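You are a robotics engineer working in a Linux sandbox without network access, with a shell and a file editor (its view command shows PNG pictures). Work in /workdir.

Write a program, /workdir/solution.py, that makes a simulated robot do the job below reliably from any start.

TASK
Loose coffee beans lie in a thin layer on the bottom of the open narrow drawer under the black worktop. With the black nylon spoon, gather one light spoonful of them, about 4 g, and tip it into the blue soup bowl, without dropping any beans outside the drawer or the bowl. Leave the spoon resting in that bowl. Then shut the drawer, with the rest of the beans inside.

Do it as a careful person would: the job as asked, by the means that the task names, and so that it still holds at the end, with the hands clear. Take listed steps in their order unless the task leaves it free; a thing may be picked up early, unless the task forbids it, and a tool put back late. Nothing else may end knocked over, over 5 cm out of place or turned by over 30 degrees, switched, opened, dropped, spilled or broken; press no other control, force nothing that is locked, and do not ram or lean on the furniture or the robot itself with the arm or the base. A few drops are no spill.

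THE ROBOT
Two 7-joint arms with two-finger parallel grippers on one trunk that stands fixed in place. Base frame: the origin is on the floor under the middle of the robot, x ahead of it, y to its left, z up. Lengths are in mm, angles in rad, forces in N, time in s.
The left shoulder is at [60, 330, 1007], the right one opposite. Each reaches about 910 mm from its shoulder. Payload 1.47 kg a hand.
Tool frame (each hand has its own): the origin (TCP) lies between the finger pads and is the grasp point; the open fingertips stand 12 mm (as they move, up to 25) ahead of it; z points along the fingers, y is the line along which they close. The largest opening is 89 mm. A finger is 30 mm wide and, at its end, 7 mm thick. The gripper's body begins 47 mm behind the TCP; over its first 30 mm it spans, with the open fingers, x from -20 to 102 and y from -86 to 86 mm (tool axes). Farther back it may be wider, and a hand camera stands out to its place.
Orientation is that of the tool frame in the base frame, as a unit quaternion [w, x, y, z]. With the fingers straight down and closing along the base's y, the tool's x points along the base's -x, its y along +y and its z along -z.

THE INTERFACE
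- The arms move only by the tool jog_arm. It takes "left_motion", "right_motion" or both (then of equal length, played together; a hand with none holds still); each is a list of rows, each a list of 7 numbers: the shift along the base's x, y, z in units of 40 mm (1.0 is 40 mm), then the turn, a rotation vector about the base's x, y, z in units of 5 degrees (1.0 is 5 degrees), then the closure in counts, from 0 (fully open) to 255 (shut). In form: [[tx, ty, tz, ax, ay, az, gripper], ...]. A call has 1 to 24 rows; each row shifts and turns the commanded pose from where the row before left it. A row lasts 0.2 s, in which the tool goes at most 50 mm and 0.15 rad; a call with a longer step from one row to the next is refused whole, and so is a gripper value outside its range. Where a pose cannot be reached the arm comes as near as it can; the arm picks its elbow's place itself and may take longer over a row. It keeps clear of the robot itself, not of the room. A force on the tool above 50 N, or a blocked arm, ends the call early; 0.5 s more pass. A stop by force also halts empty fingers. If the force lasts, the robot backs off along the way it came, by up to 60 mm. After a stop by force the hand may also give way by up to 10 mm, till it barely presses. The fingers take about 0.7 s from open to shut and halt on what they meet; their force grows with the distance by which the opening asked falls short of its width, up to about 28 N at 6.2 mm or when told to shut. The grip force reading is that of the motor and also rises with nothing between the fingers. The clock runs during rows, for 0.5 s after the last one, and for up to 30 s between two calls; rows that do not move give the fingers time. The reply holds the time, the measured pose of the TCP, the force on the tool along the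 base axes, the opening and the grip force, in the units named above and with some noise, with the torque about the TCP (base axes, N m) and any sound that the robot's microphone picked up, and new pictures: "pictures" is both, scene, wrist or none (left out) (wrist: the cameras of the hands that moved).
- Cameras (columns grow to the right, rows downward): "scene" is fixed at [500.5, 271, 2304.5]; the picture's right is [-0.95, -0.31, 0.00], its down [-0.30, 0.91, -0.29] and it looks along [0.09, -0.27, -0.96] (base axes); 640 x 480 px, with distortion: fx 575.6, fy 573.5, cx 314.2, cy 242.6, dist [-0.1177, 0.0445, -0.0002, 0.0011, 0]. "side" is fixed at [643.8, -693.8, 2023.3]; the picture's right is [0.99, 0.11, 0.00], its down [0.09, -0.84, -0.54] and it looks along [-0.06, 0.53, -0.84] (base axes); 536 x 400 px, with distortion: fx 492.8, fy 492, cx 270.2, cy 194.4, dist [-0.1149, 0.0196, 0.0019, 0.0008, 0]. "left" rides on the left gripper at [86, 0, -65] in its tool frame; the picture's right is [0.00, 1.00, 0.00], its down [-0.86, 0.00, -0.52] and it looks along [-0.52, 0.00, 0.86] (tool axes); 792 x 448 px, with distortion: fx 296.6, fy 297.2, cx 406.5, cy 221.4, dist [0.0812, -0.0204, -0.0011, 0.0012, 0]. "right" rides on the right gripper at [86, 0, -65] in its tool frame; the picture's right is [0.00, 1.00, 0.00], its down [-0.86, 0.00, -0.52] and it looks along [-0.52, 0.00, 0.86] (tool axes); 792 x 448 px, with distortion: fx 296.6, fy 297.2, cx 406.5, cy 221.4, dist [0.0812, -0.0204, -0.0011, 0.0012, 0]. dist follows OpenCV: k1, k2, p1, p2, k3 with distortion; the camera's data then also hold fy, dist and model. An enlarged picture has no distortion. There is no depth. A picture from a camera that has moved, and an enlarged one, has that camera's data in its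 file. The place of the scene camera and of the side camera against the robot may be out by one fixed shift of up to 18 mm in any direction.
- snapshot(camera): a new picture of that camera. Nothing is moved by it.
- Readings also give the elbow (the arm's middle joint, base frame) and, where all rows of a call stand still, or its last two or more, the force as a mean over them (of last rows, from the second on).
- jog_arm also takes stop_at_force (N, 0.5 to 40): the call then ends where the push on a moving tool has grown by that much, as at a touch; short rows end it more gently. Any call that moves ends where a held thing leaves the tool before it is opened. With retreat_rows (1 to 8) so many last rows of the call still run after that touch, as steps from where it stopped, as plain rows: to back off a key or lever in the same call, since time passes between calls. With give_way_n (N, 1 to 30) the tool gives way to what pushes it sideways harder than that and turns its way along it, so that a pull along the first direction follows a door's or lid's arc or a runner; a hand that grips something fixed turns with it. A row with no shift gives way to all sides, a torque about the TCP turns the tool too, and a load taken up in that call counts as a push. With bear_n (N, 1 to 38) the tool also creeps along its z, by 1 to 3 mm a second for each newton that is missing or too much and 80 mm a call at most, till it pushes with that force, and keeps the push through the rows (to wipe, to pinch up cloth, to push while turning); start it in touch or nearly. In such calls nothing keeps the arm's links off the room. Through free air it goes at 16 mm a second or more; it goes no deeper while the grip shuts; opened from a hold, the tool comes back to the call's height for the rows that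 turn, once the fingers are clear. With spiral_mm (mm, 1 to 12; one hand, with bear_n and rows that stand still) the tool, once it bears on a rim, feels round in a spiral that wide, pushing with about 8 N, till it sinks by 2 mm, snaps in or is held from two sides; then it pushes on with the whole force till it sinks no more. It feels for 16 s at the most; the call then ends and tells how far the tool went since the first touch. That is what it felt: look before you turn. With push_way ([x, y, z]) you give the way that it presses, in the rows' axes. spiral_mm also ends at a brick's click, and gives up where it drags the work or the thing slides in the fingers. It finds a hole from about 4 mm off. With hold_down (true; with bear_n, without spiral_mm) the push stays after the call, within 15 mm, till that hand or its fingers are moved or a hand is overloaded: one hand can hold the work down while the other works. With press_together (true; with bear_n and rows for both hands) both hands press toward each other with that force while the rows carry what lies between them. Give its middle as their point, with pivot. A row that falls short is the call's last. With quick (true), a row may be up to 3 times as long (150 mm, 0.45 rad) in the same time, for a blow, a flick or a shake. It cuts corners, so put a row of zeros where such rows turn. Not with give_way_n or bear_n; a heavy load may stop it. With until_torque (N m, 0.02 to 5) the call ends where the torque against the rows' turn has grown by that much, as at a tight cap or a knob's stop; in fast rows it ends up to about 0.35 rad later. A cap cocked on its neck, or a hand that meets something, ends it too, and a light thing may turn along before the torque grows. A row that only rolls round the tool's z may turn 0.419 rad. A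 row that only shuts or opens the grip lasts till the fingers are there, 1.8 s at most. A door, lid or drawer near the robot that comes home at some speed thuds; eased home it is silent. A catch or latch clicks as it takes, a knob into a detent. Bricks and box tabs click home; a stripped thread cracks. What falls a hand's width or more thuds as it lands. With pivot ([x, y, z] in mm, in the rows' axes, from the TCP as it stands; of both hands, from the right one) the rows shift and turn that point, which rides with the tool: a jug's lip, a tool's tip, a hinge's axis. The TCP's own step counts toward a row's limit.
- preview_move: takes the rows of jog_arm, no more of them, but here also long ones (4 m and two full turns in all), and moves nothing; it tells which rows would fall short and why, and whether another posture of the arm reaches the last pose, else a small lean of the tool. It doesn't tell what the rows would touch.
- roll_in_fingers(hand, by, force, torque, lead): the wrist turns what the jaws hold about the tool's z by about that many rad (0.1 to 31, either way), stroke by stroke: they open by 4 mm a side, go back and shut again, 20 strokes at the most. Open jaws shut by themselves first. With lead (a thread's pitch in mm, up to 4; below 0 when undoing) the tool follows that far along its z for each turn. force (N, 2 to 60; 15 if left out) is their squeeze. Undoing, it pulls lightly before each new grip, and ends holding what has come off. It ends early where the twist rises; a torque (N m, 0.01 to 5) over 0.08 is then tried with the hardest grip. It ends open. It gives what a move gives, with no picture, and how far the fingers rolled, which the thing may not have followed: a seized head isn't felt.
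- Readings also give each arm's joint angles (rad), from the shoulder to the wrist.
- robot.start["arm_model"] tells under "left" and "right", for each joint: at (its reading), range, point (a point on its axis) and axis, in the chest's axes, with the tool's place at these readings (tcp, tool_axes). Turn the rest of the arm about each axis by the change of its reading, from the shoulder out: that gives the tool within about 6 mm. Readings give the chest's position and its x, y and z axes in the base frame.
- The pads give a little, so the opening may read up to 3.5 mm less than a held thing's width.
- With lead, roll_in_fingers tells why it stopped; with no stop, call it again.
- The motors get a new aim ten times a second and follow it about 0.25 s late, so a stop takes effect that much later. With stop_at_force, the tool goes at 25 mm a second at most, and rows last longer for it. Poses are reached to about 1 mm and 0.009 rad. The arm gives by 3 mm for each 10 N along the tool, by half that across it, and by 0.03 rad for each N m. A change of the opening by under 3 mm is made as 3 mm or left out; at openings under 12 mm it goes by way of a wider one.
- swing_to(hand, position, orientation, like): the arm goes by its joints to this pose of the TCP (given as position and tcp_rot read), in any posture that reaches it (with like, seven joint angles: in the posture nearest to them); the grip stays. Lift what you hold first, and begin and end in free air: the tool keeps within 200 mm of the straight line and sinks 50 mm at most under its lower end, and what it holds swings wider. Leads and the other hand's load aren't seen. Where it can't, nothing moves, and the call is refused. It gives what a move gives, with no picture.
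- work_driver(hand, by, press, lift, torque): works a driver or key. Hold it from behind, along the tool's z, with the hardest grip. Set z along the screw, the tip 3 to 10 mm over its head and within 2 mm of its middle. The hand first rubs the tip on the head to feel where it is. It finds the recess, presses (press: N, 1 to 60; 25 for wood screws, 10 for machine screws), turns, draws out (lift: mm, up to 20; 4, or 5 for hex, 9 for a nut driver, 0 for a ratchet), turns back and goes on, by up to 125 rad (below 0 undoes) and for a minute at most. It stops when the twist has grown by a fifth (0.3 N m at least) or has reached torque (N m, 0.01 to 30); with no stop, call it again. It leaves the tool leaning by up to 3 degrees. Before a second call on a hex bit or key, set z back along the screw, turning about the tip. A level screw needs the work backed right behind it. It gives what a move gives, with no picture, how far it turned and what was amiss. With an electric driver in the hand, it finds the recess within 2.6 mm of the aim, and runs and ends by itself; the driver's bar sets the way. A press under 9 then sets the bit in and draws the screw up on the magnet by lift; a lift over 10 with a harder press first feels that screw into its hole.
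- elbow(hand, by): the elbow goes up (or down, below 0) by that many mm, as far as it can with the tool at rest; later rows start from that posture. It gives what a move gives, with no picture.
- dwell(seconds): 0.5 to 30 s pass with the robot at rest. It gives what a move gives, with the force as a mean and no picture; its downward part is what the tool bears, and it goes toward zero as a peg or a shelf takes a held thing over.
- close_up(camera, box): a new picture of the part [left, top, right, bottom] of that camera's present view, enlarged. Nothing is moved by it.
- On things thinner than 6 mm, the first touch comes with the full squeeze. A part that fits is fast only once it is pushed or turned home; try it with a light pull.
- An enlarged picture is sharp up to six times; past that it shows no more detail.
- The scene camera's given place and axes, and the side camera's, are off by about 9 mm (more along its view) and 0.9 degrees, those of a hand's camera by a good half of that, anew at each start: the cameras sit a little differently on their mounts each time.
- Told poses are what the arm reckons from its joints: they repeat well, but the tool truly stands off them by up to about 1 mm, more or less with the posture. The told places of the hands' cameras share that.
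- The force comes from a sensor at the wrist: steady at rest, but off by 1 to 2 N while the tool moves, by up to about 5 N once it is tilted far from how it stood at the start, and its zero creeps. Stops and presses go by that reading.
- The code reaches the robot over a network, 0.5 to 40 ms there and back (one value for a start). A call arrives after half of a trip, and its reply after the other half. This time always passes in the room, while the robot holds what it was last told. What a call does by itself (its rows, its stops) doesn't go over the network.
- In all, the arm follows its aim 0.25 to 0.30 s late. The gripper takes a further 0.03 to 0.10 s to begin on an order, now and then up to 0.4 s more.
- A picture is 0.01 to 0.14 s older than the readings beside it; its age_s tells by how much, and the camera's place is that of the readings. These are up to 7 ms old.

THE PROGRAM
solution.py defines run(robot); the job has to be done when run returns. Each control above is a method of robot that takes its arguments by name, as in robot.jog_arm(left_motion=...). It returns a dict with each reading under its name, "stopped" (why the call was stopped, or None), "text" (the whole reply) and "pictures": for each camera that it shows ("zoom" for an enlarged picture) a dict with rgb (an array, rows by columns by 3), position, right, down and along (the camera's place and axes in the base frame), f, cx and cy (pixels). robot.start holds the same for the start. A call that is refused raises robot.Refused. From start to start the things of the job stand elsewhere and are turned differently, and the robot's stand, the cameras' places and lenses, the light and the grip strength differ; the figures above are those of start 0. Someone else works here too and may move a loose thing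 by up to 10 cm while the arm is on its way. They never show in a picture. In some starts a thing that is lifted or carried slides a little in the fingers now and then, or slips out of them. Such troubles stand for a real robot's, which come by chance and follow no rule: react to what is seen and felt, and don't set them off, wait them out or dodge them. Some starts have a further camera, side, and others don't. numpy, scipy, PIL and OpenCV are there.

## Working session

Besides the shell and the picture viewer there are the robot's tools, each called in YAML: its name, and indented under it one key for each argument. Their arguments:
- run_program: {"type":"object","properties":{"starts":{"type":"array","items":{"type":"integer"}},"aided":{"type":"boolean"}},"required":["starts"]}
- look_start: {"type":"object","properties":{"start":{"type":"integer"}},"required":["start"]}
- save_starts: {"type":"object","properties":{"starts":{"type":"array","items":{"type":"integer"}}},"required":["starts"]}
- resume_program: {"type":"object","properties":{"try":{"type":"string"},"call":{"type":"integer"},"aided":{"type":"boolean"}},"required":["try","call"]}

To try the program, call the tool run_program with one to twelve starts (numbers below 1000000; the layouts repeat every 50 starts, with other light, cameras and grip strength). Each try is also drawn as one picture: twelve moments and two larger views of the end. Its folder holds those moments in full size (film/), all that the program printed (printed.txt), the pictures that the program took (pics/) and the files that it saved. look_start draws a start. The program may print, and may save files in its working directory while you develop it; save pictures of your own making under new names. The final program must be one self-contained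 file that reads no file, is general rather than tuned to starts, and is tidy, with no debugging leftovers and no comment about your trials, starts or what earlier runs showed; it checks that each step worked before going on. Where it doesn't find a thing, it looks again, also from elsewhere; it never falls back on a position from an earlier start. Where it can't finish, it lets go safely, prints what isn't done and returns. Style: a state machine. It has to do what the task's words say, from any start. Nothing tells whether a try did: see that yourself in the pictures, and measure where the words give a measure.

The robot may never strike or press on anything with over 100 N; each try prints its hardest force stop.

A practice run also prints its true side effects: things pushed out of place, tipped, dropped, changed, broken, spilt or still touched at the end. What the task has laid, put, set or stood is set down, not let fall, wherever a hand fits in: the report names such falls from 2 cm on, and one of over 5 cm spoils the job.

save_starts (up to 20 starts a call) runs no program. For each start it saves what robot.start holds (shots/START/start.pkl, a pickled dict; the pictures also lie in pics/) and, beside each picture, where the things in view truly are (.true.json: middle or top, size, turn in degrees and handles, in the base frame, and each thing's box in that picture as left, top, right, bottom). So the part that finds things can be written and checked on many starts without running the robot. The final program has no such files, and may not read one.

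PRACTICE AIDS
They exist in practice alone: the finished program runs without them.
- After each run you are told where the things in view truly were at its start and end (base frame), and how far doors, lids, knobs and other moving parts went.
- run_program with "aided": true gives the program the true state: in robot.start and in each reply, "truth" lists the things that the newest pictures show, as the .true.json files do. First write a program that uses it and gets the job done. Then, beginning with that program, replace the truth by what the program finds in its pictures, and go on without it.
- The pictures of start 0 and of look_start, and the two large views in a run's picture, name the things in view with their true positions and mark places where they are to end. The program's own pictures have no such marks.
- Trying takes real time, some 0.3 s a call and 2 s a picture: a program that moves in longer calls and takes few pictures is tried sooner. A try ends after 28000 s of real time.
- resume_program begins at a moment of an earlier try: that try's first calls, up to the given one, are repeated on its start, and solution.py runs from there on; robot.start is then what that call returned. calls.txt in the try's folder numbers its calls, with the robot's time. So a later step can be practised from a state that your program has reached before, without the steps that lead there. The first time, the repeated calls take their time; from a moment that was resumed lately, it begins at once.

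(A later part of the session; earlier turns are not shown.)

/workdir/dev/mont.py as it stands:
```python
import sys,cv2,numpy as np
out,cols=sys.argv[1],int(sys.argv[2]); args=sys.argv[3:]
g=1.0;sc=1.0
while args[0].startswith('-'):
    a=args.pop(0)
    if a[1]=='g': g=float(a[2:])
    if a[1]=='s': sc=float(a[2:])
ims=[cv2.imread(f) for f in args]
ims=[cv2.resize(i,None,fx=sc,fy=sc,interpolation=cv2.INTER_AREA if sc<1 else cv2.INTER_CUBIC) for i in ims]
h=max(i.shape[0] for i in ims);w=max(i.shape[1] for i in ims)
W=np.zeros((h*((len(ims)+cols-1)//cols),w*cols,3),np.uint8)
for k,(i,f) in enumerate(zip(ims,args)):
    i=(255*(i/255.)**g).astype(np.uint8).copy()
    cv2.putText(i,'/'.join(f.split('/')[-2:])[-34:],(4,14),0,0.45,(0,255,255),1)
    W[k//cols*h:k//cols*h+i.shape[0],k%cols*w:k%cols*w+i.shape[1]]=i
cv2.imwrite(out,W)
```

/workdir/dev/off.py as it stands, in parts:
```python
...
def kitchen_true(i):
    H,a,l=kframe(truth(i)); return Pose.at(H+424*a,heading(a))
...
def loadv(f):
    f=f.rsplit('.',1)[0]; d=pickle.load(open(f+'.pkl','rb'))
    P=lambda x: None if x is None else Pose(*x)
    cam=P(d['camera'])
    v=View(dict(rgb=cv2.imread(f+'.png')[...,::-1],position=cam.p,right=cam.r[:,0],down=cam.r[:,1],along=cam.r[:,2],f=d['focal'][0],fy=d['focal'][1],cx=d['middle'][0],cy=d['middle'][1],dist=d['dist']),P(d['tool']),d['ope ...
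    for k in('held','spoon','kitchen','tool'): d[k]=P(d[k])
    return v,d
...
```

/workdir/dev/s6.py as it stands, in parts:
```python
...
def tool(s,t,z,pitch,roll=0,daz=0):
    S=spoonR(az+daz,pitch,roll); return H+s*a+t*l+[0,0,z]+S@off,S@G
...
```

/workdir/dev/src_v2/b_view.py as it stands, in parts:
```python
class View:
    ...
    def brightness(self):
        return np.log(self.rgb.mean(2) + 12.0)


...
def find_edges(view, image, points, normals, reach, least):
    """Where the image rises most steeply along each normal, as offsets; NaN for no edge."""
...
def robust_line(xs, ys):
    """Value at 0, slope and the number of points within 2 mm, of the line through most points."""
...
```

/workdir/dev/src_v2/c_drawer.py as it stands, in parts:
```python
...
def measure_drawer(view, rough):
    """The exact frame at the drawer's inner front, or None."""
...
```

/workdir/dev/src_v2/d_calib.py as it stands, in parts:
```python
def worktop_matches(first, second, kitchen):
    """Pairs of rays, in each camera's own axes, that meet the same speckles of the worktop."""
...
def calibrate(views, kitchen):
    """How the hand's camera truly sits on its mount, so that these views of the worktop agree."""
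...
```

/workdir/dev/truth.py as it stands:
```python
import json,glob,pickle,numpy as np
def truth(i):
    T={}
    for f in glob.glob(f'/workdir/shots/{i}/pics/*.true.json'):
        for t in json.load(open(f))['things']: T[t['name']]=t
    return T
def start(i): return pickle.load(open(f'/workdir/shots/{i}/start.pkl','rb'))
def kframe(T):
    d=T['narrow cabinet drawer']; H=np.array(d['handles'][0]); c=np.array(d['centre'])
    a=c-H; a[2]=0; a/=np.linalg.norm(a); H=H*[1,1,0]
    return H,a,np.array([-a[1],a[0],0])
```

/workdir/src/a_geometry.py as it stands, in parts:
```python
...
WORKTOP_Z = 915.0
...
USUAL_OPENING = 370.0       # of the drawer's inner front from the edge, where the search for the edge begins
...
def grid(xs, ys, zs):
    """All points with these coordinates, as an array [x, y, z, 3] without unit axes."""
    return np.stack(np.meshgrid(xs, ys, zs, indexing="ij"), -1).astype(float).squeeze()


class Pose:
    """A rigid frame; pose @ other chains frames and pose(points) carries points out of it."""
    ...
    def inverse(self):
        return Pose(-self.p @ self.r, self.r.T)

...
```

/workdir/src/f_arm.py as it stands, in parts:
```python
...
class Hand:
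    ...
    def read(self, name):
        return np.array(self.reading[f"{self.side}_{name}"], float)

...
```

```bash
cd /workdir && cat src/f_arm.py src/g_room.py
```

```text
class Kinematics:
    """One arm's joints, for many postures at a time."""

    RELAXED = np.array([0.0, 0.3, 0.0, 1.3, 0.0, 0.8, 0.0])
    STRETCHED_ELBOW = 0.65
    STIFFNESS = np.array([0.02, 0.06, 0.2, 0.0, 0.1, 0.02, 0.02])

    def __init__(self, start, side):
        model = start["arm_model"][side]
        chest = Pose(start["chest position"], np.transpose(start["chest axes"]))
        self.zero = np.array(model["at"])
        self.low, self.high = np.transpose(model["range"]) + [[0.2], [-0.2]]
        self.points = chest(model["point"])
        self.axes = unit(model["axis"]) @ chest.r.T
        self.tool = chest @ Pose(model["tcp"], Rotation.from_matrix(np.transpose(model["tool_axes"])).as_matrix())
        self.shoulder = self.points[0]

    def forward(self, joints):
        """The tool's places and axes, and each joint's point and axis."""
        spin, shift = np.tile(np.eye(3), (len(joints), 1, 1)), np.zeros((len(joints), 3))
        points, axes = [], []
        for point, axis, angles in zip(self.points, self.axes, (joints - self.zero).T):
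            points.append(spin @ point + shift)
            axes.append(spin @ axis)
            spin = spin @ Rotation.from_rotvec(angles[:, None] * axis).as_matrix()
            shift = points[-1] - spin @ point
        return spin @ self.tool.p + shift, spin @ self.tool.r, np.stack(points, 1), np.stack(axes, 1)

    def poses(self, joints):
        return [Pose(p, r) for p, r in zip(*self.forward(joints)[:2])]

    def solve(self, poses, seed=None, rounds=45):
        """Joint angles for each pose, and which poses are reached with some room to spare."""
        places, spins = np.array([pose.p for pose in poses]), np.array([pose.r for pose in poses])
        if seed is None:
            wrists = places - 270 * spins[:, :, 2] - self.shoulder
            seed = np.tile(self.RELAXED, (len(poses), 1))
            seed[:, 0] = np.arctan2(wrists[:, 1], wrists[:, 0]) * self.axes[0, 2]
        joints = np.broadcast_to(seed, (len(poses), 7))
        for left in range(rounds, -1, -1):
            place, spin, points, axes = self.forward(joints)
            error = np.hstack([(places - place) / 300, Rotation.from_matrix(spins @ spin.swapaxes(1, 2)).as_rotvec()])
            size = np.linalg.norm(error, axis=1)
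            columns = np.concatenate([np.cross(axes, place[:, None] - points) / 300, axes], 2)
            damping = (1e-4 + 0.02 * np.minimum(size, 1))[:, None, None] * np.eye(6)
            inverse = columns @ np.linalg.inv(columns.swapaxes(1, 2) @ columns + damping)
            relax = (self.RELAXED - joints) * self.STIFFNESS * (left > 8)
            step = relax + np.einsum("nij,nj->ni", inverse, error - np.einsum("nij,ni->nj", columns, relax))
            step /= np.maximum(2 * np.abs(step).max(1, keepdims=True), 1)
            joints = np.clip(joints + step, self.low, self.high)
        return joints, (size < 0.003) & (joints[:, 3] > self.STRETCHED_ELBOW)


class Hand:
    """Moves one hand and keeps track of the pose that it was last told."""

    ROW_SECONDS = 0.2
    MOST_ROWS = 24

    def __init__(self, robot, side):
        self.robot, self.side = robot, side
        self.reading = robot.start
        self.arm = Kinematics(robot.start, side)
        self.aim = self.pose
        self.closure = 0
        self.mount = None       # how the camera truly sits against its told pose, once that is measured
        outward = 1 if side == "left" else -1
        self.parking = Pose(self.arm.shoulder + [220, outward * 210, 260], turn(Z, outward * 60) @ self.aim.r)
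        self.parking_joints = self.arm.solve([self.parking], self.read("joint angles"))[0][0]

    def read(self, name):
        return np.array(self.reading[f"{self.side}_{name}"], float)

    @property
    def pose(self):
        return Pose(self.read("position"), Rotation.from_quat(np.roll(self.read("tcp_rot"), -1)).as_matrix())

    @property
    def opening(self):
        return float(self.read("opening"))

    def rows(self, poses):
        steps = [a.step_to(b) for a, b in zip([self.aim] + poses, poses)]
        return [[*(shift / 40).tolist(), *(np.degrees(spin) / 5).tolist(), self.closure] for shift, spin in steps]

    def can_follow(self, poses):
        reply = self.robot.preview_move(**{f"{self.side}_motion": self.rows(poses)})
        return "would fall short" not in reply["text"]

    def follow(self, poses, **options):
        """Plays one row for each pose. Returns why it was stopped, or None."""
        for first in range(0, len(poses), self.MOST_ROWS):
            part = poses[first:first + self.MOST_ROWS]
            self.reading = self.robot.jog_arm(**{f"{self.side}_motion": self.rows(part)}, **options)
            shift, spin = self.pose.step_to(part[-1])
            short = np.linalg.norm(shift) > 8 or np.linalg.norm(spin) > 0.06
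            if self.reading["stopped"] or short:
                self.aim = self.pose
                return self.reading["stopped"] or "the arm fell short"
            self.aim = part[-1]
        return None

    def move(self, goal, speed=130.0, spin=26.0, about=Pose()):
        """Eases to the goal; the origin of `about`, a frame on the tool, goes in a straight line."""
        start, goal, back = self.aim @ about, goal @ about, about.inverse()
        angle = np.linalg.norm(start.step_to(goal)[1])
        length = np.linalg.norm(goal.p - start.p) + angle * np.linalg.norm(about.p)
        rows = max(length / speed, np.degrees(angle) / spin) / self.ROW_SECONDS + 1
        legs = int(np.ceil(rows / self.MOST_ROWS))
        shares = np.linspace(0, 1, int(np.ceil(rows / legs)) + 1)[1:]
        for leg in range(legs):
            stopped = self.follow([start.towards(goal, (leg + u * u * (3 - 2 * u)) / legs) @ back for u in shares])
            if stopped:
                return stopped
        return None

    def feel(self, way, force, step=5.0):
        """Goes slowly along this vector. Returns whether something stopped it with this force."""
        shares = np.linspace(0, 1, int(np.ceil(np.linalg.norm(way) / step)) + 1)[1:]
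        return self.follow([self.aim.shifted(share * way) for share in shares], stop_at_force=force) is not None

    def swing(self, goal, joints):
        self.reading = self.robot.swing_to(hand=self.side, position=goal.p.tolist(), like=joints.tolist(),
                                           orientation=np.roll(Rotation.from_matrix(goal.r).as_quat(), 1).tolist())
        self.aim = self.pose if self.reading["stopped"] else goal
        return self.reading["stopped"]

    def order_opening(self, opening):
        """The fingers go to this opening during the next move."""
        self.closure = int(round(255 * (1 - opening / FULL_OPENING)))

    def set_opening(self, opening):
        self.order_opening(opening)
        self.follow([self.aim])

    def shut_gently(self):
        closures = [*range(self.closure, 255, 18)[1:], 255, 255]
        self.reading = self.robot.jog_arm(**{f"{self.side}_motion": [[0] * 6 + [closure] for closure in closures]})
        self.closure = 255

    def wait(self, seconds=0.5):
        self.reading = self.robot.dwell(seconds=seconds)

    def look(self, box=None):
        """A view from the hand's camera, enlarged to the box if one is given."""
        if box is None:
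            picture = self.robot.snapshot(camera=self.side)["pictures"][self.side]
        else:
            picture = self.robot.close_up(camera=self.side, box=[int(edge) for edge in box])["pictures"]["zoom"]
        view = View(picture, self.pose, self.opening)
        view.camera = view.camera @ (self.mount or Pose())
        return view


def hand_spheres(opening):
    """Spheres [x, y, z, radius] round the gripper, its camera and the wrist, in the tool's frame."""
    half = opening / 2
    fingers = [[x, side * y, z, radius] for side in (1, -1) for x, y, z, radius in
               ((-7, half + 4, 15, 11), (7, half + 4, 15, 11), (0, half + 12, -12, 18), (0, half + 20, -42, 22),
                (0, 25, -92, 45))]
    return np.array(fingers + [[86, 0, -72, 34], [55, 0, -112, 28], [0, 0, -145, 52], [0, 0, -205, 58],
                               [0, 0, -290, 105]], float)


SPOON_SPHERES = np.array([[-25, 0, -4, 25], [-50, 0, -4, 25]] + [[-x, 0, -4, 9] for x in range(85, 200, 18)], float)


class Room:
    """Where the kitchen, the drawer and the bowl are, and what must be kept clear of."""

    # The tall things at the back and the stove, in the kitchen's frame. Each stands round a line:
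    # x and y of its one end, x and y of its other end, its radius and its top.
    KEEP_OUT = np.array([[368, -111, 368, 80, 48, 1180],
                         [470, 60, 560, -80, 80, 1320],
                         [388, 256, 640, 90, 45, 1030],
                         [520, 640, 520, 900, 100, 975],
                         [100, -380, 600, -380, 205, 1000]], float)

    def __init__(self):
        self.kitchen = None
        self.drawer_x = -USUAL_OPENING
        self.bowl = None

    def at(self, x, y, z, pitch=CARRY_PITCH):
        """The spoon with its tip at this place in the kitchen's frame, pointing into the cabinet."""
        return self.kitchen @ Pose.at([x, y, z], 0, pitch)

    def scooping(self, spot, stroke):
        """The spoon's poses as its tip slides down into the layer and along the bottom, and as it rises level."""
        (start, lane), pitch = spot, SCOOP_PITCH
        end = start + 30 + stroke
        keys = np.array([[start - 10, 30, pitch], [start, 15, pitch], [start + 30, -2, pitch], [end, -2, pitch],
                         [end + 16, 3, 14], [end + 20, 30, 8], [min(end + 20, -35), 70, CARRY_PITCH]])
        rows = np.cumsum([0, 3, 6, stroke / 6, 8, 7, 6])
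        steps = np.linspace(0, rows[-1], int(rows[-1]) + 1)
        path = np.transpose([np.interp(steps, rows, column) for column in keys.T])
        spoons = [self.at(x, lane, DRAWER_FLOOR_Z + z, tilt) for x, z, tilt in path]
        return spoons[:int(rows[3]) + 1], spoons[int(rows[3]) + 1:]

    def clearance(self, poses, spheres):
        """For each pose, the least gap between its spheres and what stands on the worktop."""
        things = self.KEEP_OUT
        if self.bowl is not None:
            x, y, z = self.kitchen.inverse()(self.bowl)
            things = np.vstack([things, [x, y, x, y, BOWL_RADIUS, z]])
        points = self.kitchen.inverse()(np.array([pose(spheres[:, :3]) for pose in poses]))[:, :, None]
        ways, offsets = things[:, 2:4] - things[:, :2], points[..., :2] - things[:, :2]
        shares = np.clip((offsets * ways).sum(-1) / np.maximum((ways * ways).sum(1), 1), 0, 1)
        beside = np.linalg.norm(offsets - shares[..., None] * ways, axis=-1) - things[:, 4]
        above = points[..., 2] - things[:, 5]
        gaps = np.where((beside > 0) & (above > 0), np.hypot(beside, above), np.maximum(beside, above))
        return (gaps - spheres[:, 3:]).min((1, 2))


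def pinch(from_tip, lean, twist=0.0):
    """The tool in the frame of a lying spoon, with shut fingertips just clear of the worktop.

    The fingers point towards the dish by `lean` from upright, turned by `twist` about the vertical."""
    axes = turn(Y, -lean) @ np.diag([1.0, -1.0, -1.0])
    lowest_corner = [-np.interp(lean, [0, 15, 30, 45], [15, 12, 4, 0]), 0, FINGERTIP_GAP - SPOON_HEIGHT]
    return Pose.at([-from_tip, 0, 0], twist) @ Pose(lowest_corner - axes @ FINGER_CORNER, axes)


def backed(tool, by):
    return tool.shifted(-by * tool.r[:, 2])


def fingertip_shortening(opening):
    return max(opening - 14.0, 0.0) ** 2 / 430.0


class Grip:
    """A way to take the lying spoon. With a skew, the shutting fingers turn the spoon into line."""

    opening = 38.0

    def __init__(self, from_tip, lean, reverse=0.0, skew=0.0):
        self.from_tip, self.lean, self.reverse, self.skew = from_tip, lean, reverse, skew
        self.before = pinch(from_tip, lean, reverse + skew)
        self.held = pinch(from_tip, lean, reverse)
        self.cost = 12 * abs(skew) + 4 * lean + abs(from_tip - 125)


class Rake:
    """A way to push one end of the lying spoon round the other with shut fingertips."""

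    opening = 0.0
    SLACK = 4.0     # the part of the arc before the fingertips meet the spoon

    def __init__(self, angle, from_tip, twist):
        self.angle = angle
        self.pivot, beside = (DISH_MIDDLE, 24) if from_tip > DISH_LENGTH else (-165 * X, -44)
        self.before = pinch(from_tip, 52.0, twist).shifted(np.sign(angle) * beside * Y)

    def stroke(self, spoon):
        """The tool's poses along the arc, and the spoon's."""
        tool = spoon @ self.before
        angles = np.linspace(0, self.angle + np.sign(self.angle) * self.SLACK, 25)
        spoons = [spoon @ turned_about(self.pivot, Z, angle) for angle in angles]
        return [tool.shifted(turned(self.before(FINGER_CORNER)) - tool(FINGER_CORNER)) for turned in spoons], spoons


PEN_GRIPS = [Grip(PEN_FROM_TIP - nearer, 50.0) for nearer in range(0, 21, 4)]
SHIFT_GRIPS = sorted((Grip(*values) for values in itertools.product(
    (105, 125, 150, 175), (0, 15, 25, 35, 45, 55), (0, 180), (0, -14, 14))), key=lambda grip: grip.cost)


class Planner:
    """Chooses grips and ways that the arm reaches and that keep clear of things."""

    LIFT = 10.0
    NEAR = 45.0
    NOT_READY = 2000.0      # the cost of a place from which the spoon has to be moved once more

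    def __init__(self, arm, room):
        self.arm, self.room = arm, room
        self.pen = PEN_GRIPS[0]

    def choose_pen(self, view):
        """Takes the longest pen grip in which this hand camera still sees a heap on the dish's tip."""
        in_sight = (grip for grip in PEN_GRIPS if view.pixels((view.tool @ grip.held.inverse())(28 * X))[1] > 0)
        self.pen = next(in_sight, PEN_GRIPS[-1])

    def usable(self, tools, opening, gap=8.0):
        return self.arm.solve(tools)[1] & (self.room.clearance(tools, hand_spheres(opening)) > gap)

    def outward(self, point):
        return unit((point - self.arm.shoulder) * [1, 1, 0])

    def approach(self, tool):
        """The pose in free air from which the hand comes down to this one."""
        return backed(tool, 90.0).shifted(55 * Z - 60 * self.outward(tool.p))

    def can_come(self, tools, opening):
        return (self.usable(tools, opening) & self.usable([backed(tool, self.NEAR) for tool in tools], opening)
                & self.usable([self.approach(tool) for tool in tools], FULL_OPENING, 25.0))

    def scoop_spots(self):
        """The places in the drawer where this arm can scoop."""
        ways = (itertools.chain(*self.room.scooping(spot, 30.0)) for spot in SCOOP_SPOTS)
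        return [spot for spot, way in zip(SCOOP_SPOTS, ways)
                if self.arm.solve([spoon @ self.pen.held for spoon in way])[1].all()]

    def on_worktop(self, spoons, margin):
        return np.array([self.room.kitchen.inverse()(spoon([[-20, 0, 0], [-160, 0, 0]]))[:, 0].min() > margin
                         for spoon in spoons])

    def can_use(self, spoons, spare=0.0):
        """For each spoon, whether it can be taken like a pen and lifted straight up."""
        tools = [(spoon @ self.pen.held).shifted(spare * self.outward(spoon.p)) for spoon in spoons]
        return (self.can_come(tools, self.pen.opening + spare)
                & self.usable([tool.shifted(90 * Z) for tool in tools], 20.0, 10.0 + spare)
                & (self.room.clearance(spoons, SPOON_SPHERES) > 5.0 + spare))

    def resting_places(self):
        """Poses for the spoon on the free worktop, each with a cost that is low where the pen grip works."""
        places = grid((50, 70, 100, 150, 200), range(200, 700, 70), range(-180, 180, 15)).reshape(-1, 3)
        middles = np.array([self.room.kitchen @ Pose.at([x, y, WORKTOP_Z + SPOON_HEIGHT], yaw) for x, y, yaw in places])
        spoons = np.array([middle @ Pose(X * SPOON_LENGTH / 2) for middle in middles])
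        free = (self.room.clearance(spoons, SPOON_SPHERES) > 35) & self.on_worktop(spoons, 25.0)
        middles, spoons = middles[free], spoons[free]
        askew = np.array([abs(wrap(middle.yaw - heading(self.outward(middle.p)))) for middle in middles])
        far = np.array([np.linalg.norm(middle.p - self.arm.shoulder) for middle in middles])
        ready = self.can_use(spoons)
        cramped = 300 * ~self.can_use(spoons, 20.0) + 200 * ~self.on_worktop(spoons, 50.0)
        return spoons, askew + np.where(ready, cramped, self.NOT_READY + 6 * askew + 4 * (far - far.min()))

    def carries(self, spoon, grip, places):
        """The best low ways to carry the spoon to a better place, each as its cost and tool poses."""
        spoons, costs = places
        middle = Pose(-X * SPOON_LENGTH / 2)
        start = spoon @ middle
        goals = [goal @ middle for goal in spoons]
        lengths = np.array([np.linalg.norm(goal.p - start.p) + abs(wrap(goal.yaw - start.yaw)) for goal in goals])
        fine = self.usable([goal @ grip.held for goal in spoons], 40.0, 20.0) & (lengths + abs(grip.skew) > 15)
        costs = costs + 0.7 * lengths
        chosen = [k for k in np.argsort(costs) if fine[k]][:40]
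        if not chosen:
            return []
        joints = self.arm.solve([spoon @ grip.held])[0]
        least = min(self.room.clearance([spoon], SPOON_SPHERES)[0] - 1, 12.0)
        fine, ways = True, []
        for share in np.linspace(0, 1, 11):
            carried = [start.towards(goals[k], share).shifted(self.LIFT * Z) @ middle.inverse() for k in chosen]
            ways.append([pose @ grip.held for pose in carried])
            joints, reached = self.arm.solve(ways[-1], joints, 14)
            fine = (fine & reached & (self.room.clearance(ways[-1], hand_spheres(20.0)) > 8)
                    & (self.room.clearance(carried, SPOON_SPHERES) > least))
        return [(costs[k], list(way)) for k, way, good in zip(chosen, zip(*ways), fine) if good]

    def best_rake(self, spoon):
        """The rake that makes the spoon point most nearly away from the shoulder, or None."""
        twist = wrap(heading(self.outward(spoon(DISH_MIDDLE))) - spoon.yaw)
        angles = [whole - np.sign(whole) * rest for rest in np.arange(0, min(abs(twist) - 25, 101), 20)
                  for whole in (twist, twist - np.sign(twist) * 360) if abs(whole) - rest < 200]
        least = min(self.room.clearance([spoon], SPOON_SPHERES)[0] - 5, 12.0)
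        for angle, from_tip, aside in itertools.product(angles, (168, 140, 40), (0, -30, 30)):
            rake = Rake(angle, from_tip, twist + aside)
            tools, spoons = rake.stroke(spoon)
            if (self.room.clearance(spoons, SPOON_SPHERES).min() > least and self.on_worktop(spoons, 10.0).all()
                    and self.can_come(tools[::6], 10.0).all()):
                return rake
        return None

    def best_shift(self, spoon, places, tried, rake_cost):
        """The grip or rake that best brings the spoon to a good one of the places, or None, and its cost."""
        grips = [grip for grip in SHIFT_GRIPS if grip not in tried]
        turned = [spoon @ grip.before @ grip.held.inverse() for grip in grips]
        free = (self.room.clearance(turned, SPOON_SPHERES) > 4) & self.on_worktop(turned, 20.0)
        fine = self.can_come([spoon @ grip.before for grip in grips], Grip.opening) & (free | [not g.skew for g in grips])
        best, best_cost, judged = None, np.inf, set()
        for grip, held_spoon in itertools.compress(zip(grips, turned), fine):
            kind = grip.from_tip, grip.lean, grip.reverse
            if grip.cost + 150 > best_cost:
                break
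            if kind not in judged:
                judged.add(kind)
                ways = self.carries(held_spoon, grip, places)
                if ways and ways[0][0] + grip.cost < best_cost:
                    best, best_cost = grip, ways[0][0] + grip.cost
        rake = self.best_rake(spoon) if best_cost > rake_cost else None
        return (rake, rake_cost) if rake else (best, best_cost)


def plan_shift(scooper, helper, spoon, places, tried):
    """Which planner's hand is to shift the spoon next, and how. The helper does it where it does much better."""
    way, cost = scooper.best_shift(spoon, places, tried, Planner.NOT_READY)
    if cost > Planner.NOT_READY:
        helping, helping_cost = helper.best_shift(spoon, places, tried, 3 * Planner.NOT_READY)
        if helping_cost < cost - 400:
            return helper, helping
    return scooper, way
```

```bash
cd /workdir && cat src/a_geometry.py src/b_view.py src/c_drawer.py src/d_calib.py; ls runs/029_start70 runs/029_start70/pics | head -80; cat dev/x1.py; cat dev/off.py
```

```text
"""Spoon about 4 g of coffee beans from the open drawer into the blue bowl, leave the
spoon in the bowl and shut the drawer.

One hand works at a time, and its camera does the measuring. The hand that reaches into
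the drawer holds the spoon; the other helps only with what that one cannot reach.
Lengths are in mm and angles in degrees, except for joint angles.
"""
import itertools
from collections import Counter
from typing import NamedTuple

import cv2
import numpy as np
from scipy.optimize import least_squares
from scipy.spatial.transform import Rotation

WANTED_GRAMS = 4.0
WANTED_AREA = 1450.0        # square mm that a heap of this weight covers, as the hand's camera sees it

# The kitchen's frame has its origin on the floor under the worktop's front edge, on
# the drawer's middle line; x points into the cabinet and y to the left.
WORKTOP_Z = 915.0
DRAWER_HALF_WIDTH = 97.0
DRAWER_WALL_Z = 827.0
DRAWER_FLOOR_Z = 735.0
BEANS_Z = 745.0
PANEL_DEPTH = 32.0          # from the drawer's inner front to the face of its panel
USUAL_OPENING = 370.0       # of the drawer's inner front from the edge, where the search for the edge begins
PANEL_SHUT_X = 18.0

BOWL_RADIUS = 79.5
BOWL_RIM_Z = WORKTOP_Z + 56.0
BOWL_BOTTOM_Z = WORKTOP_Z + 6.0

# The spoon's frame has its origin at the dish's tip, level with the rim; x points from
# the handle towards the tip.
SPOON_LENGTH = 200.0
SPOON_HEIGHT = 8.0
DISH_LENGTH = 75.0
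DISH_WIDTH = 50.0
DISH_MIDDLE = np.array([-DISH_LENGTH / 2, 0.0, 0.0])
PEN_FROM_TIP = 138.0        # where the fingers hold the handle for scooping
CARRY_Z = WORKTOP_Z + 92.0
CARRY_PITCH = 4.0           # beans run off the dish's rear when it leans back
SCOOP_PITCH = 28.0
SCOOP_SPOTS = ((-165, 32), (-165, -32), (-100, 32), (-100, -32))

CAMERA_PLACE = np.array([86.0, 0.0, -65.0])
CAMERA_AXES = np.array([[0, 1, 0], [-0.8558, 0, -0.5173], [-0.5173, 0, 0.8558]])
FINGER_CORNER = np.array([-15.0, 0.0, 25.0])    # of the shut fingertips, away from the camera
FINGERTIP_GAP = 0.6
FULL_OPENING = 89.0
X, Y, Z = np.eye(3)


class Trouble(Exception):
    """A step that cannot be finished."""


class SpoonLost(Exception):
    """The spoon has left the fingers."""


def unit(v):
    v = np.asarray(v, float)
    return v / np.linalg.norm(v, axis=-1, keepdims=True)


def turn(axis, degrees):
    return cv2.Rodrigues(np.radians(degrees) * np.asarray(axis, float))[0]


def heading(v):
    return float(np.degrees(np.arctan2(v[1], v[0])))


def wrap(degrees):
    return (degrees + 180.0) % 360.0 - 180.0


def grid(xs, ys, zs):
    """All points with these coordinates, as an array [x, y, z, 3] without unit axes."""
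    return np.stack(np.meshgrid(xs, ys, zs, indexing="ij"), -1).astype(float).squeeze()


class Pose:
    """A rigid frame; pose @ other chains frames and pose(points) carries points out of it."""

    def __init__(self, p=(0, 0, 0), r=np.eye(3)):
        self.p = np.array(p, float)
        self.r = np.array(r, float)

    @classmethod
    def at(cls, p, yaw, pitch=0.0, roll=0.0):
        return cls(p, turn(Z, yaw) @ turn(Y, pitch) @ turn(X, roll))

    @property
    def yaw(self):
        return heading(self.r[:, 0])

    def __matmul__(self, other):
        return Pose(self(other.p), self.r @ other.r)

    def __call__(self, points):
        return np.asarray(points, float) @ self.r.T + self.p

    def inverse(self):
        return Pose(-self.p @ self.r, self.r.T)

    def shifted(self, by):
        return Pose(self.p + by, self.r)

    def step_to(self, other):
        """The shift and the rotation vector (rad) that lead to the other pose."""
        return other.p - self.p, Rotation.from_matrix(other.r @ self.r.T).as_rotvec()

    def towards(self, other, share):
        shift, spin = self.step_to(other)
        return Pose(self.p + share * shift, Rotation.from_rotvec(share * spin).as_matrix() @ self.r)


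class View:
    """A picture with its camera. With a tool pose and opening, the fingers are masked."""

    def __init__(self, picture, tool=None, opening=0.0):
        self.rgb = np.asarray(picture["rgb"], np.float32)
        axes = np.array([picture["right"], picture["down"], picture["along"]], float)
        self.camera = Pose(picture["position"], Rotation.from_matrix(axes.T).as_matrix())
        self.focal = np.array([picture["f"], picture.get("fy", picture["f"])])
        self.middle = np.array([picture["cx"], picture["cy"]])
        self.dist = np.array(picture.get("dist", np.zeros(5)), float)
        self.tool = tool
        self.free = np.ones(self.rgb.shape[:2], np.float32)
        if tool is not None:
            for side in (-1, 1):
                tip = grid([-19, 19], side * (opening / 2 + np.array([-4, 12])), [28 - opening / 7])
                root = grid([-22, 22], side * (opening / 2 + np.array([-12, 48])), [-52])
                corners = self.pixels(tool(np.vstack([tip, root]).reshape(-1, 3)))
                cv2.fillConvexPoly(self.free, cv2.convexHull(corners.astype(np.int32)), 0)

    def pixels(self, points):
        local = self.camera.inverse()(points)
        flat = np.clip(local[..., :2] / np.maximum(local[..., 2:], 1.0), -1.6, 1.6)
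        x, y = flat[..., 0], flat[..., 1]
        k1, k2, p1, p2, k3 = self.dist
        r2 = x * x + y * y
        radial = 1 + r2 * (k1 + r2 * (k2 + r2 * k3))
        bent = np.stack([x * radial + 2 * p1 * x * y + p2 * (r2 + 2 * x * x),
                         y * radial + 2 * p2 * x * y + p1 * (r2 + 2 * y * y)], -1)
        return bent * self.focal + self.middle

    def sample(self, image, points):
        """The image's values at a 2-D array of points, and which of these are in view."""
        where = self.pixels(points).astype(np.float32)
        values = cv2.remap(image, where, None, cv2.INTER_LINEAR, borderMode=cv2.BORDER_REPLICATE)
        return values, cv2.remap(self.free, where, None, cv2.INTER_LINEAR) > 0.99

    def brightness(self):
        return np.log(self.rgb.mean(2) + 12.0)


def best_match(features, template, yaws):
    """Slides the template, turned by each yaw, over the features [x, y, channel].

    Returns the best score for each place and the yaw that gives it."""
    best = np.full(features.shape[:2], -np.inf, np.float32)
    best_yaw = np.zeros_like(best)
    for yaw in yaws:
        kernel = template(yaw).astype(np.float32)
        pad = kernel.shape[0] // 2
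        padded = cv2.copyMakeBorder(features, pad, pad, pad, pad, cv2.BORDER_CONSTANT)
        score = cv2.matchTemplate(padded, kernel, cv2.TM_CCORR)
        best_yaw[score > best] = yaw
        best = np.maximum(best, score)
    return best, best_yaw


def peak(score):
    return np.unravel_index(np.argmax(score), score.shape)


def find_edges(view, image, points, normals, reach, least):
    """Where the image rises most steeply along each normal, as offsets; NaN for no edge."""
    offsets = np.linspace(-reach, reach, 81)
    values, seen = view.sample(image, points[:, None] + offsets[:, None] * np.reshape(normals, (-1, 1, 3)))
    values = cv2.GaussianBlur(values, (0, 1), 40 * 1.2 / reach)
    slope = np.gradient(values, offsets, axis=1) * seen
    steepest = slope.argmax(1)
    inside = cv2.erode(seen.astype(np.uint8), np.ones((1, 7)), borderValue=0)[np.arange(len(seen)), steepest]
    return np.where((inside > 0) & (slope.max(1) > least), offsets[steepest], np.nan)


def robust_line(xs, ys):
    """Value at 0, slope and the number of points within 2 mm, of the line through most points."""
    xs, ys = xs[np.isfinite(ys)], ys[np.isfinite(ys)]
    if len(xs) < 6:
        return 0.0, 0.0, 0
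    i, j = np.triu_indices(len(xs), 2)
    slopes = (ys[j] - ys[i]) / (xs[j] - xs[i])
    misses = np.abs(ys - ys[i, None] - slopes[:, None] * (xs - xs[i, None]))
    near = misses[np.minimum(misses, 2.0).sum(1).argmin()] < 2.0
    slope, value = np.polyfit(xs[near], ys[near], 1)
    return value, slope, int(near.sum())


def spot_drawer(view):
    """A rough frame at the drawer's inner front: a dark strip with wood on three sides."""
    cell = 8.0
    points = grid(np.arange(-150, 1000, cell), np.arange(-700, 700, cell), [DRAWER_WALL_Z - 15])
    rgb, seen = view.sample(cv2.GaussianBlur(view.rgb, (0, 0), 1.2), points)
    red, green, blue = np.moveaxis(rgb + 4, 2, 0)
    dark = np.clip((60 - green) / 25, 0, 1)
    wood = np.clip((red / blue - 1.35) / 0.4, 0, 1) * (1 - dark)
    features = (np.dstack([dark, wood]) * seen[..., None]).astype(np.float32)
    cells = grid(np.arange(-45, 46) * cell, np.arange(-45, 46) * cell, [0])

    def template(yaw):
        along, across = np.moveaxis(cells @ turn(Z, yaw), 2, 0)[:2]
        across = np.abs(across)
        inside = (along > 25) & (along < 330) & (across < 72)
        walls = (along > 0) & (along < 310) & (across > 92) & (across < 120)
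        front = (along > -36) & (along < -4) & (across < 110)
        rim = 0.4 * walls / walls.sum() + 0.2 * front / front.sum()
        return np.dstack([0.4 * inside / inside.sum() - 0.5 * rim, rim - 0.4 * inside / inside.sum()])

    score, yaws = best_match(features, template, np.arange(-90, 91, 3))
    at = peak(score)
    return Pose.at(points[at] * [1, 1, 0], yaws[at]), float(score[at])


def measure_drawer(view, rough):
    """The exact frame at the drawer's inner front, or None."""
    light = view.brightness()
    frame = rough
    for reach in (40.0, 14.0):
        xs = np.arange(30.0, 320.0, 8.0)
        sides = []
        for side in (1, -1):
            line = frame(grid(xs, [side * DRAWER_HALF_WIDTH], [BEANS_Z]))
            sides.append(robust_line(xs, side * find_edges(view, light, line, side * frame.r[:, 1], reach, 0.04)))
        ys = np.arange(-80.0, 81.0, 5.0)
        line = frame(grid([0], ys, [BEANS_Z]))
        front = robust_line(ys, -find_edges(view, light, line, -frame.r[:, 0], reach, 0.03))
        (left, left_slope, left_count), (right, right_slope, right_count) = sides
        if min(left_count, right_count, front[2]) < 10 or abs(left - right) > 30:
            return None
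        frame = frame @ Pose.at([front[0], (left + right) / 2, 0], np.degrees((left_slope + right_slope) / 2))
    return frame


def measure_worktop(views, drawer):
    """The kitchen's frame, from the worktop's edge in views from above it, or None."""
    ys = np.arange(160.0, 760.0, 10.0)
    found = []
    for view in views:
        line = drawer(grid([USUAL_OPENING], ys, [WORKTOP_Z]))
        offsets = -find_edges(view, view.brightness(), line, -drawer.r[:, 0], 40.0, 0.08)
        value, slope, count = robust_line(ys, offsets)
        if count >= 8 and abs(slope) < 0.03:
            found.append(value + slope * ys[np.abs(offsets - value - slope * ys) < 2].mean())
    return drawer @ Pose(X * (USUAL_OPENING + np.median(found))) if found else None


def worktop_matches(first, second, kitchen):
    """Pairs of rays, in each camera's own axes, that meet the same speckles of the worktop."""
    cell, half, reach = 1.25, 20, 13
    points = kitchen(grid(np.arange(10, 480, cell), np.arange(-140, 800, cell), [WORKTOP_Z]))
    images, usable = [], True
    for view in (first, second):
        light = view.brightness()
        image, seen = view.sample(light, points)
        images.append(image - cv2.GaussianBlur(image, (0, 0), 5))
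        usable &= seen & (image < np.median(image[seen]) + 0.7 if seen.any() else False)
    usable = cv2.blur(usable.astype(np.float32), (2 * half + 1,) * 2) > 0.98
    wide = half + reach
    pairs = []
    for i, j in itertools.product(*(range(wide, size - wide, 24) for size in usable.shape)):
        if not usable[i, j]:
            continue
        score = cv2.matchTemplate(images[1][i - wide:i + wide + 1, j - wide:j + wide + 1],
                                  images[0][i - half:i + half + 1, j - half:j + half + 1], cv2.TM_CCOEFF_NORMED)
        a, b = peak(score)
        if score[a, b] > 0.55 and 0 < a < 2 * reach and 0 < b < 2 * reach:
            shift = [a - reach + summit(score[a - 1:a + 2, b]), b - reach + summit(score[a, b - 1:b + 2]), 0]
            pairs.append([first.camera.inverse()(points[i, j]),
                          second.camera.inverse()(points[i, j] + cell * kitchen.r @ shift)])
    return np.reshape(pairs, (-1, 2, 3))


def summit(three):
    low, middle, high = three
    return 0.5 * (high - low) / max(2 * middle - low - high, 1e-9)


def calibrate(views, kitchen):
    """How the hand's camera truly sits on its mount, so that these views of the worktop agree."""
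    matches = [(a, b, worktop_matches(a, b, kitchen)) for a, b in itertools.combinations(views, 2)]

    def mount(values):
        return Pose(values[:3], turn(values[3:], 1.0))

    def on_worktop(camera, rays):
        rays = rays @ camera.r.T
        return camera.p[:2] + rays[:, :2] * (WORKTOP_Z - camera.p[2]) / rays[:, 2:]

    def misfit(values):
        gaps = [on_worktop(a.camera @ mount(values), rays[:, 0]) - on_worktop(b.camera @ mount(values), rays[:, 1])
                for a, b, rays in matches]
        return np.concatenate([0.3 * np.vstack(gaps).ravel(), values[:3] / 8, values[3:] / 0.8])

    return mount(least_squares(misfit, np.zeros(6), loss="soft_l1", f_scale=0.3).x)


runs/029_start70:
01_find_drawer.pkl
01_find_drawer.png
02_survey.pkl
02_survey.png
03_survey.pkl
03_survey.png
04_survey.pkl
04_survey.png
05_survey.pkl
05_survey.png
06_find_drawer.pkl
06_find_drawer.png
07_survey.pkl
07_survey.png
08_survey.pkl
08_survey.png
09_survey.pkl
09_survey.png
10_survey.pkl
10_survey.png
11_find_drawer.pkl
11_find_drawer.png
12_survey.pkl
12_survey.png
13_survey.pkl
13_survey.png
14_survey.pkl
14_survey.png
15_survey.pkl
15_survey.png
calls.txt
film
film.png
log.txt
pics
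printed.txt
solution.py

runs/029_start70/pics:
000_left.json
000_left.png
000_right.json
000_right.png
000_scene.json
000_scene.png
000_side.json
000_side.png
002_scene.json
002_scene.png
003_side.json
003_side.png
010_right.json
010_right.png
015_right.json
015_right.png
020_right.json
020_right.png
023_right.json
023_right.png
027_right.json
027_right.png
028_scene.json
028_scene.png
029_side.json
029_side.png
032_right.json
032_right.png
037_right.json
037_right.png
042_right.json
042_right.png
045_right.json
045_right.png
049_right.json
049_right.png
050_scene.json
050_scene.png
051_side.json
051_side.png
_lay=Job.lay_spoon
def lay_spoon(self):
    back=self.carried
    self.carry(self.at_bowl(0,1010)); self.carry(self.at_bowl(0,1060,6)@Pose(85*Y))
    v=self.hand.look(); c=v.pixels(self.room.bowl+grid([-1,1],[-1,1],[-.7]).reshape(-1,3)*52)
    self.hand.look([*np.clip(c.min(0),0,[792,448]),*np.clip(c.max(0),0,[792,448])])
    for name in ('scene',):
        if name in self.robot.start['pictures']:
            c=View(self.robot.start['pictures'][name]).pixels(self.room.bowl-35*Z)
            try: cv2.imwrite('bowl_%s.png'%name,np.array(self.robot.close_up(camera=name,box=[int(x) for x in (c[0]-48,c[1]-36,c[0]+48,c[1]+36)])['pictures']['zoom']['rgb'],np.uint8)[...,::-1])
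            except Exception as e: log(e)
    self.carry(self.at_bowl(0,1010)); self.carry(back)
    return _lay(self)
Job.lay_spoon=lay_spoon
import glob,pickle,time,sys,json
exec(''.join(open(f).read() for f in sorted(glob.glob('/workdir/src/[a-y]_*.py'))))
exec(open('/workdir/dev/truth.py').read())
np.set_printoptions(precision=2, suppress=True, linewidth=160)
def qpose(st,h='left'):
    q=st[h+'_tcp_rot']; return Pose(st[h+'_position'],Rotation.from_quat([q[1],q[2],q[3],q[0]]).as_matrix())
def load(f):
    d=pickle.load(open(f,'rb'))
    if 'sc' in f.split('/')[-1]: return View(d)
    return View(d,qpose(d['state']),d['state']['left_opening'])
def kitchen_true(i):
    H,a,l=kframe(truth(i)); return Pose.at(H+424*a,heading(a))
S12=[0,1,2,5,8,9,11,12,13,15,16,19]
def loadv(f):
    f=f.rsplit('.',1)[0]; d=pickle.load(open(f+'.pkl','rb'))
    P=lambda x: None if x is None else Pose(*x)
    cam=P(d['camera'])
    v=View(dict(rgb=cv2.imread(f+'.png')[...,::-1],position=cam.p,right=cam.r[:,0],down=cam.r[:,1],along=cam.r[:,2],f=d['focal'][0],fy=d['focal'][1],cx=d['middle'][0],cy=d['middle'][1],dist=d['dist']),P(d['tool']),d['opening'])
    for k in('held','spoon','kitchen','tool'): d[k]=P(d[k])
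    return v,d
def draw(v,poses,gamma=0.7,scale=1):
    im=(255*(v.rgb[...,::-1]/255)**gamma).astype(np.uint8).copy()
    im=cv2.resize(im,None,fx=scale,fy=scale,interpolation=cv2.INTER_CUBIC)
    for pose,col in zip(poses,[(0,255,0),(0,0,255),(255,255,0)]):
        if pose is None: continue
        for part,_ in spoon_outline(4):
            for x,y in v.pixels(pose(part)): cv2.circle(im,(int((x+.5)*scale),int((y+.5)*scale)),1,col,-1)
    return im
PEN_GRIP=PEN_GRIPS[0]
```

View /workdir/runs/029_start70/film.png

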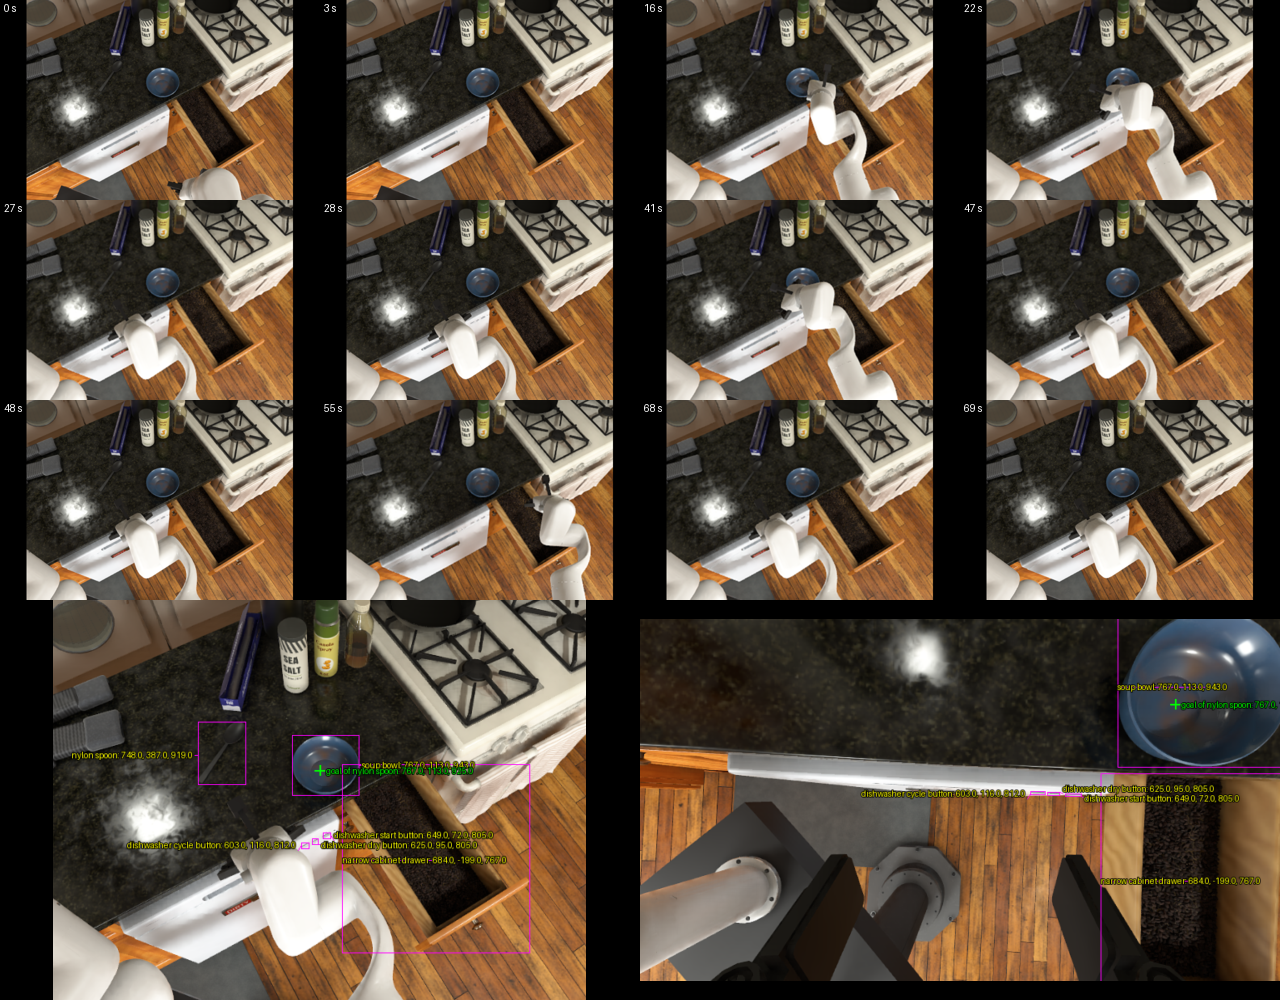

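```bash
cd /workdir && python3 dev/mont.py /tmp/m.png 2 -g runs/029_start70/0[1-5]_*.png; cat runs/029_start70/log.txt; cat > /tmp/t.py <<'E'
exec(open('dev/off.py').read())
vs=[loadv(f) for f in sorted(glob.glob('runs/029_start70/0[1-5]*.pkl'))]
K=kitchen_true(20)
print('true',K.p,K.yaw)
for v,d in vs: print(d['kitchen'].p,d['kitchen'].yaw, K.inverse()(v.camera.p), (v.tool.inverse()@v.camera).p)
views=[v for v,d in vs[1:4]]
k=vs[1][1]['kitchen']
for a,b in itertools.combinations(views,2): print(len(worktop_matches(a,b,k)))
c=calibrate(views,k); print(c.p,np.degrees(Rotation.from_matrix(c.r).as_rotvec()))
for v,d in vs[:4]: v.camera=v.camera@c
dr=measure_drawer(vs[0][0],k@Pose(-370*X)); print(dr and (K.inverse()(dr.p),dr.yaw-K.yaw))
ys = np.arange(160.0, 760.0, 10.0)
for view,_ in vs[1:]:
    line = dr(grid([USUAL_OPENING], ys, [WORKTOP_Z]))
    offsets = -find_edges(view, view.brightness(), line, -dr.r[:, 0], 40.0, 0.08)
    print(robust_line(ys, offsets))
E
python3 /tmp/t.py
```

```text
STATE begin t=0 wall=0
STATE find_drawer t=0 wall=9
  pic 01_find_drawer
STATE survey t=12 wall=38
  pic 02_survey
  pic 03_survey
  pic 04_survey
  mount [ 5.4 -2.5  0.1] [-0.04, 0.08, -0.2]
  pic 05_survey
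STATE find_drawer t=28 wall=95
  pic 06_find_drawer
STATE survey t=32 wall=110
  pic 07_survey
  pic 08_survey
  pic 09_survey
  mount [0.3 0.3 0.1] [0.02, -0.0, 0.15]
  pic 10_survey
STATE find_drawer t=48 wall=164
  pic 11_find_drawer
STATE survey t=52 wall=179
  pic 12_survey
  pic 13_survey
  pic 14_survey
  mount [ 0.1 -0.   0.1] [-0.03, 0.01, -0.02]
  pic 15_survey
true [824.89 -47.64   0.  ] 47.05206537040869
[802.85 -60.46   0.  ] 50.999998004109706 [-244.73   -6.78 1177.6 ] [ 85.68  -0.56 -65.82]
[772.36 -96.19   0.  ] 46.814827956888685 [ -40.88  121.77 1235.8 ] [ 85.76  -0.64 -65.66]
[772.36 -96.19   0.  ] 46.814827956888685 [  -0.47  327.28 1195.1 ] [ 85.8   -0.45 -65.64]
[772.36 -96.19   0.  ] 46.814827956888685 [   0.62  399.35 1254.9 ] [ 85.75  -0.73 -65.85]
[772.36 -96.19   0.  ] 46.814827956888685 [ -47.76  399.94 1234.94] [ 87.65   5.29 -64.13]
42
73
80
[ 5.43 -2.54  0.15] [-0.04  0.08 -0.2 ]
(array([-438.74,    0.05,    0.  ]), 0.036526704593839554)
(0.0, 0.0, 0)
(np.float64(37.85976168652613), np.float64(-0.09477543538038496), 4)
(0.0, 0.0, 0)
(0.0, 0.0, 0)Traceback (most recent call last):
  File "/workdir/dev/mont.py", line 6, in <module>
    if a[1]=='g': g=float(a[2:])
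                    ~~~~~^^^^^^^
ValueError: could not convert string to float: ''
```

View /tmp/m.png

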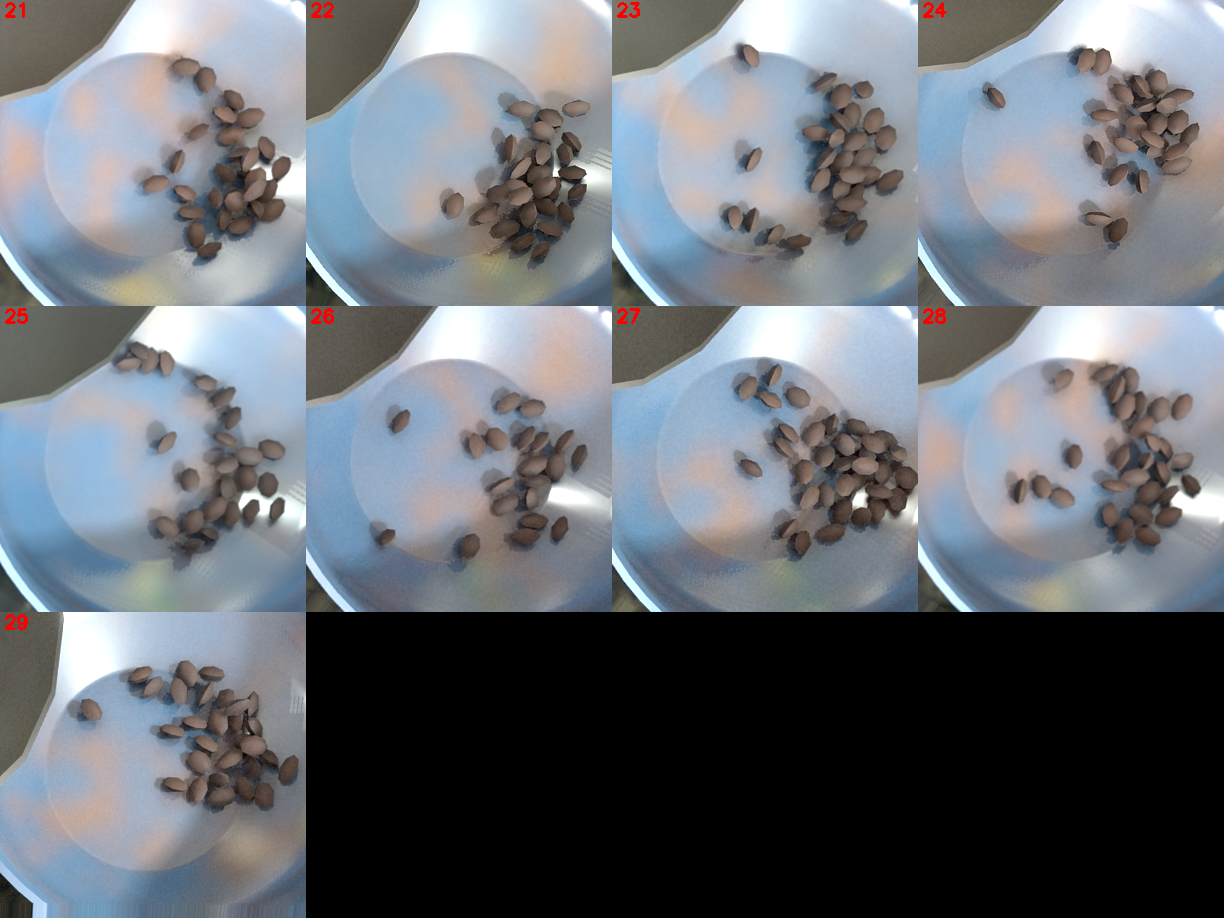

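```bash
cd /workdir && python3 dev/mont.py /tmp/m.png 2 -g0.7 runs/029_start70/0[1-4]_*.png; cat dev/truth.py; cat dev/mont.py
```

```text
import json,glob,pickle,numpy as np
def truth(i):
    T={}
    for f in glob.glob(f'/workdir/shots/{i}/pics/*.true.json'):
        for t in json.load(open(f))['things']: T[t['name']]=t
    return T
def start(i): return pickle.load(open(f'/workdir/shots/{i}/start.pkl','rb'))
def kframe(T):
    d=T['narrow cabinet drawer']; H=np.array(d['handles'][0]); c=np.array(d['centre'])
    a=c-H; a[2]=0; a/=np.linalg.norm(a); H=H*[1,1,0]
    return H,a,np.array([-a[1],a[0],0])
import sys,cv2,numpy as np
out,cols=sys.argv[1],int(sys.argv[2]); args=sys.argv[3:]
g=1.0;sc=1.0
while args[0].startswith('-'):
    a=args.pop(0)
    if a[1]=='g': g=float(a[2:])
    if a[1]=='s': sc=float(a[2:])
ims=[cv2.imread(f) for f in args]
ims=[cv2.resize(i,None,fx=sc,fy=sc,interpolation=cv2.INTER_AREA if sc<1 else cv2.INTER_CUBIC) for i in ims]
h=max(i.shape[0] for i in ims);w=max(i.shape[1] for i in ims)
W=np.zeros((h*((len(ims)+cols-1)//cols),w*cols,3),np.uint8)
for k,(i,f) in enumerate(zip(ims,args)):
    i=(255*(i/255.)**g).astype(np.uint8).copy()
    cv2.putText(i,'/'.join(f.split('/')[-2:])[-34:],(4,14),0,0.45,(0,255,255),1)
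    W[k//cols*h:k//cols*h+i.shape[0],k%cols*w:k%cols*w+i.shape[1]]=i
cv2.imwrite(out,W)
```

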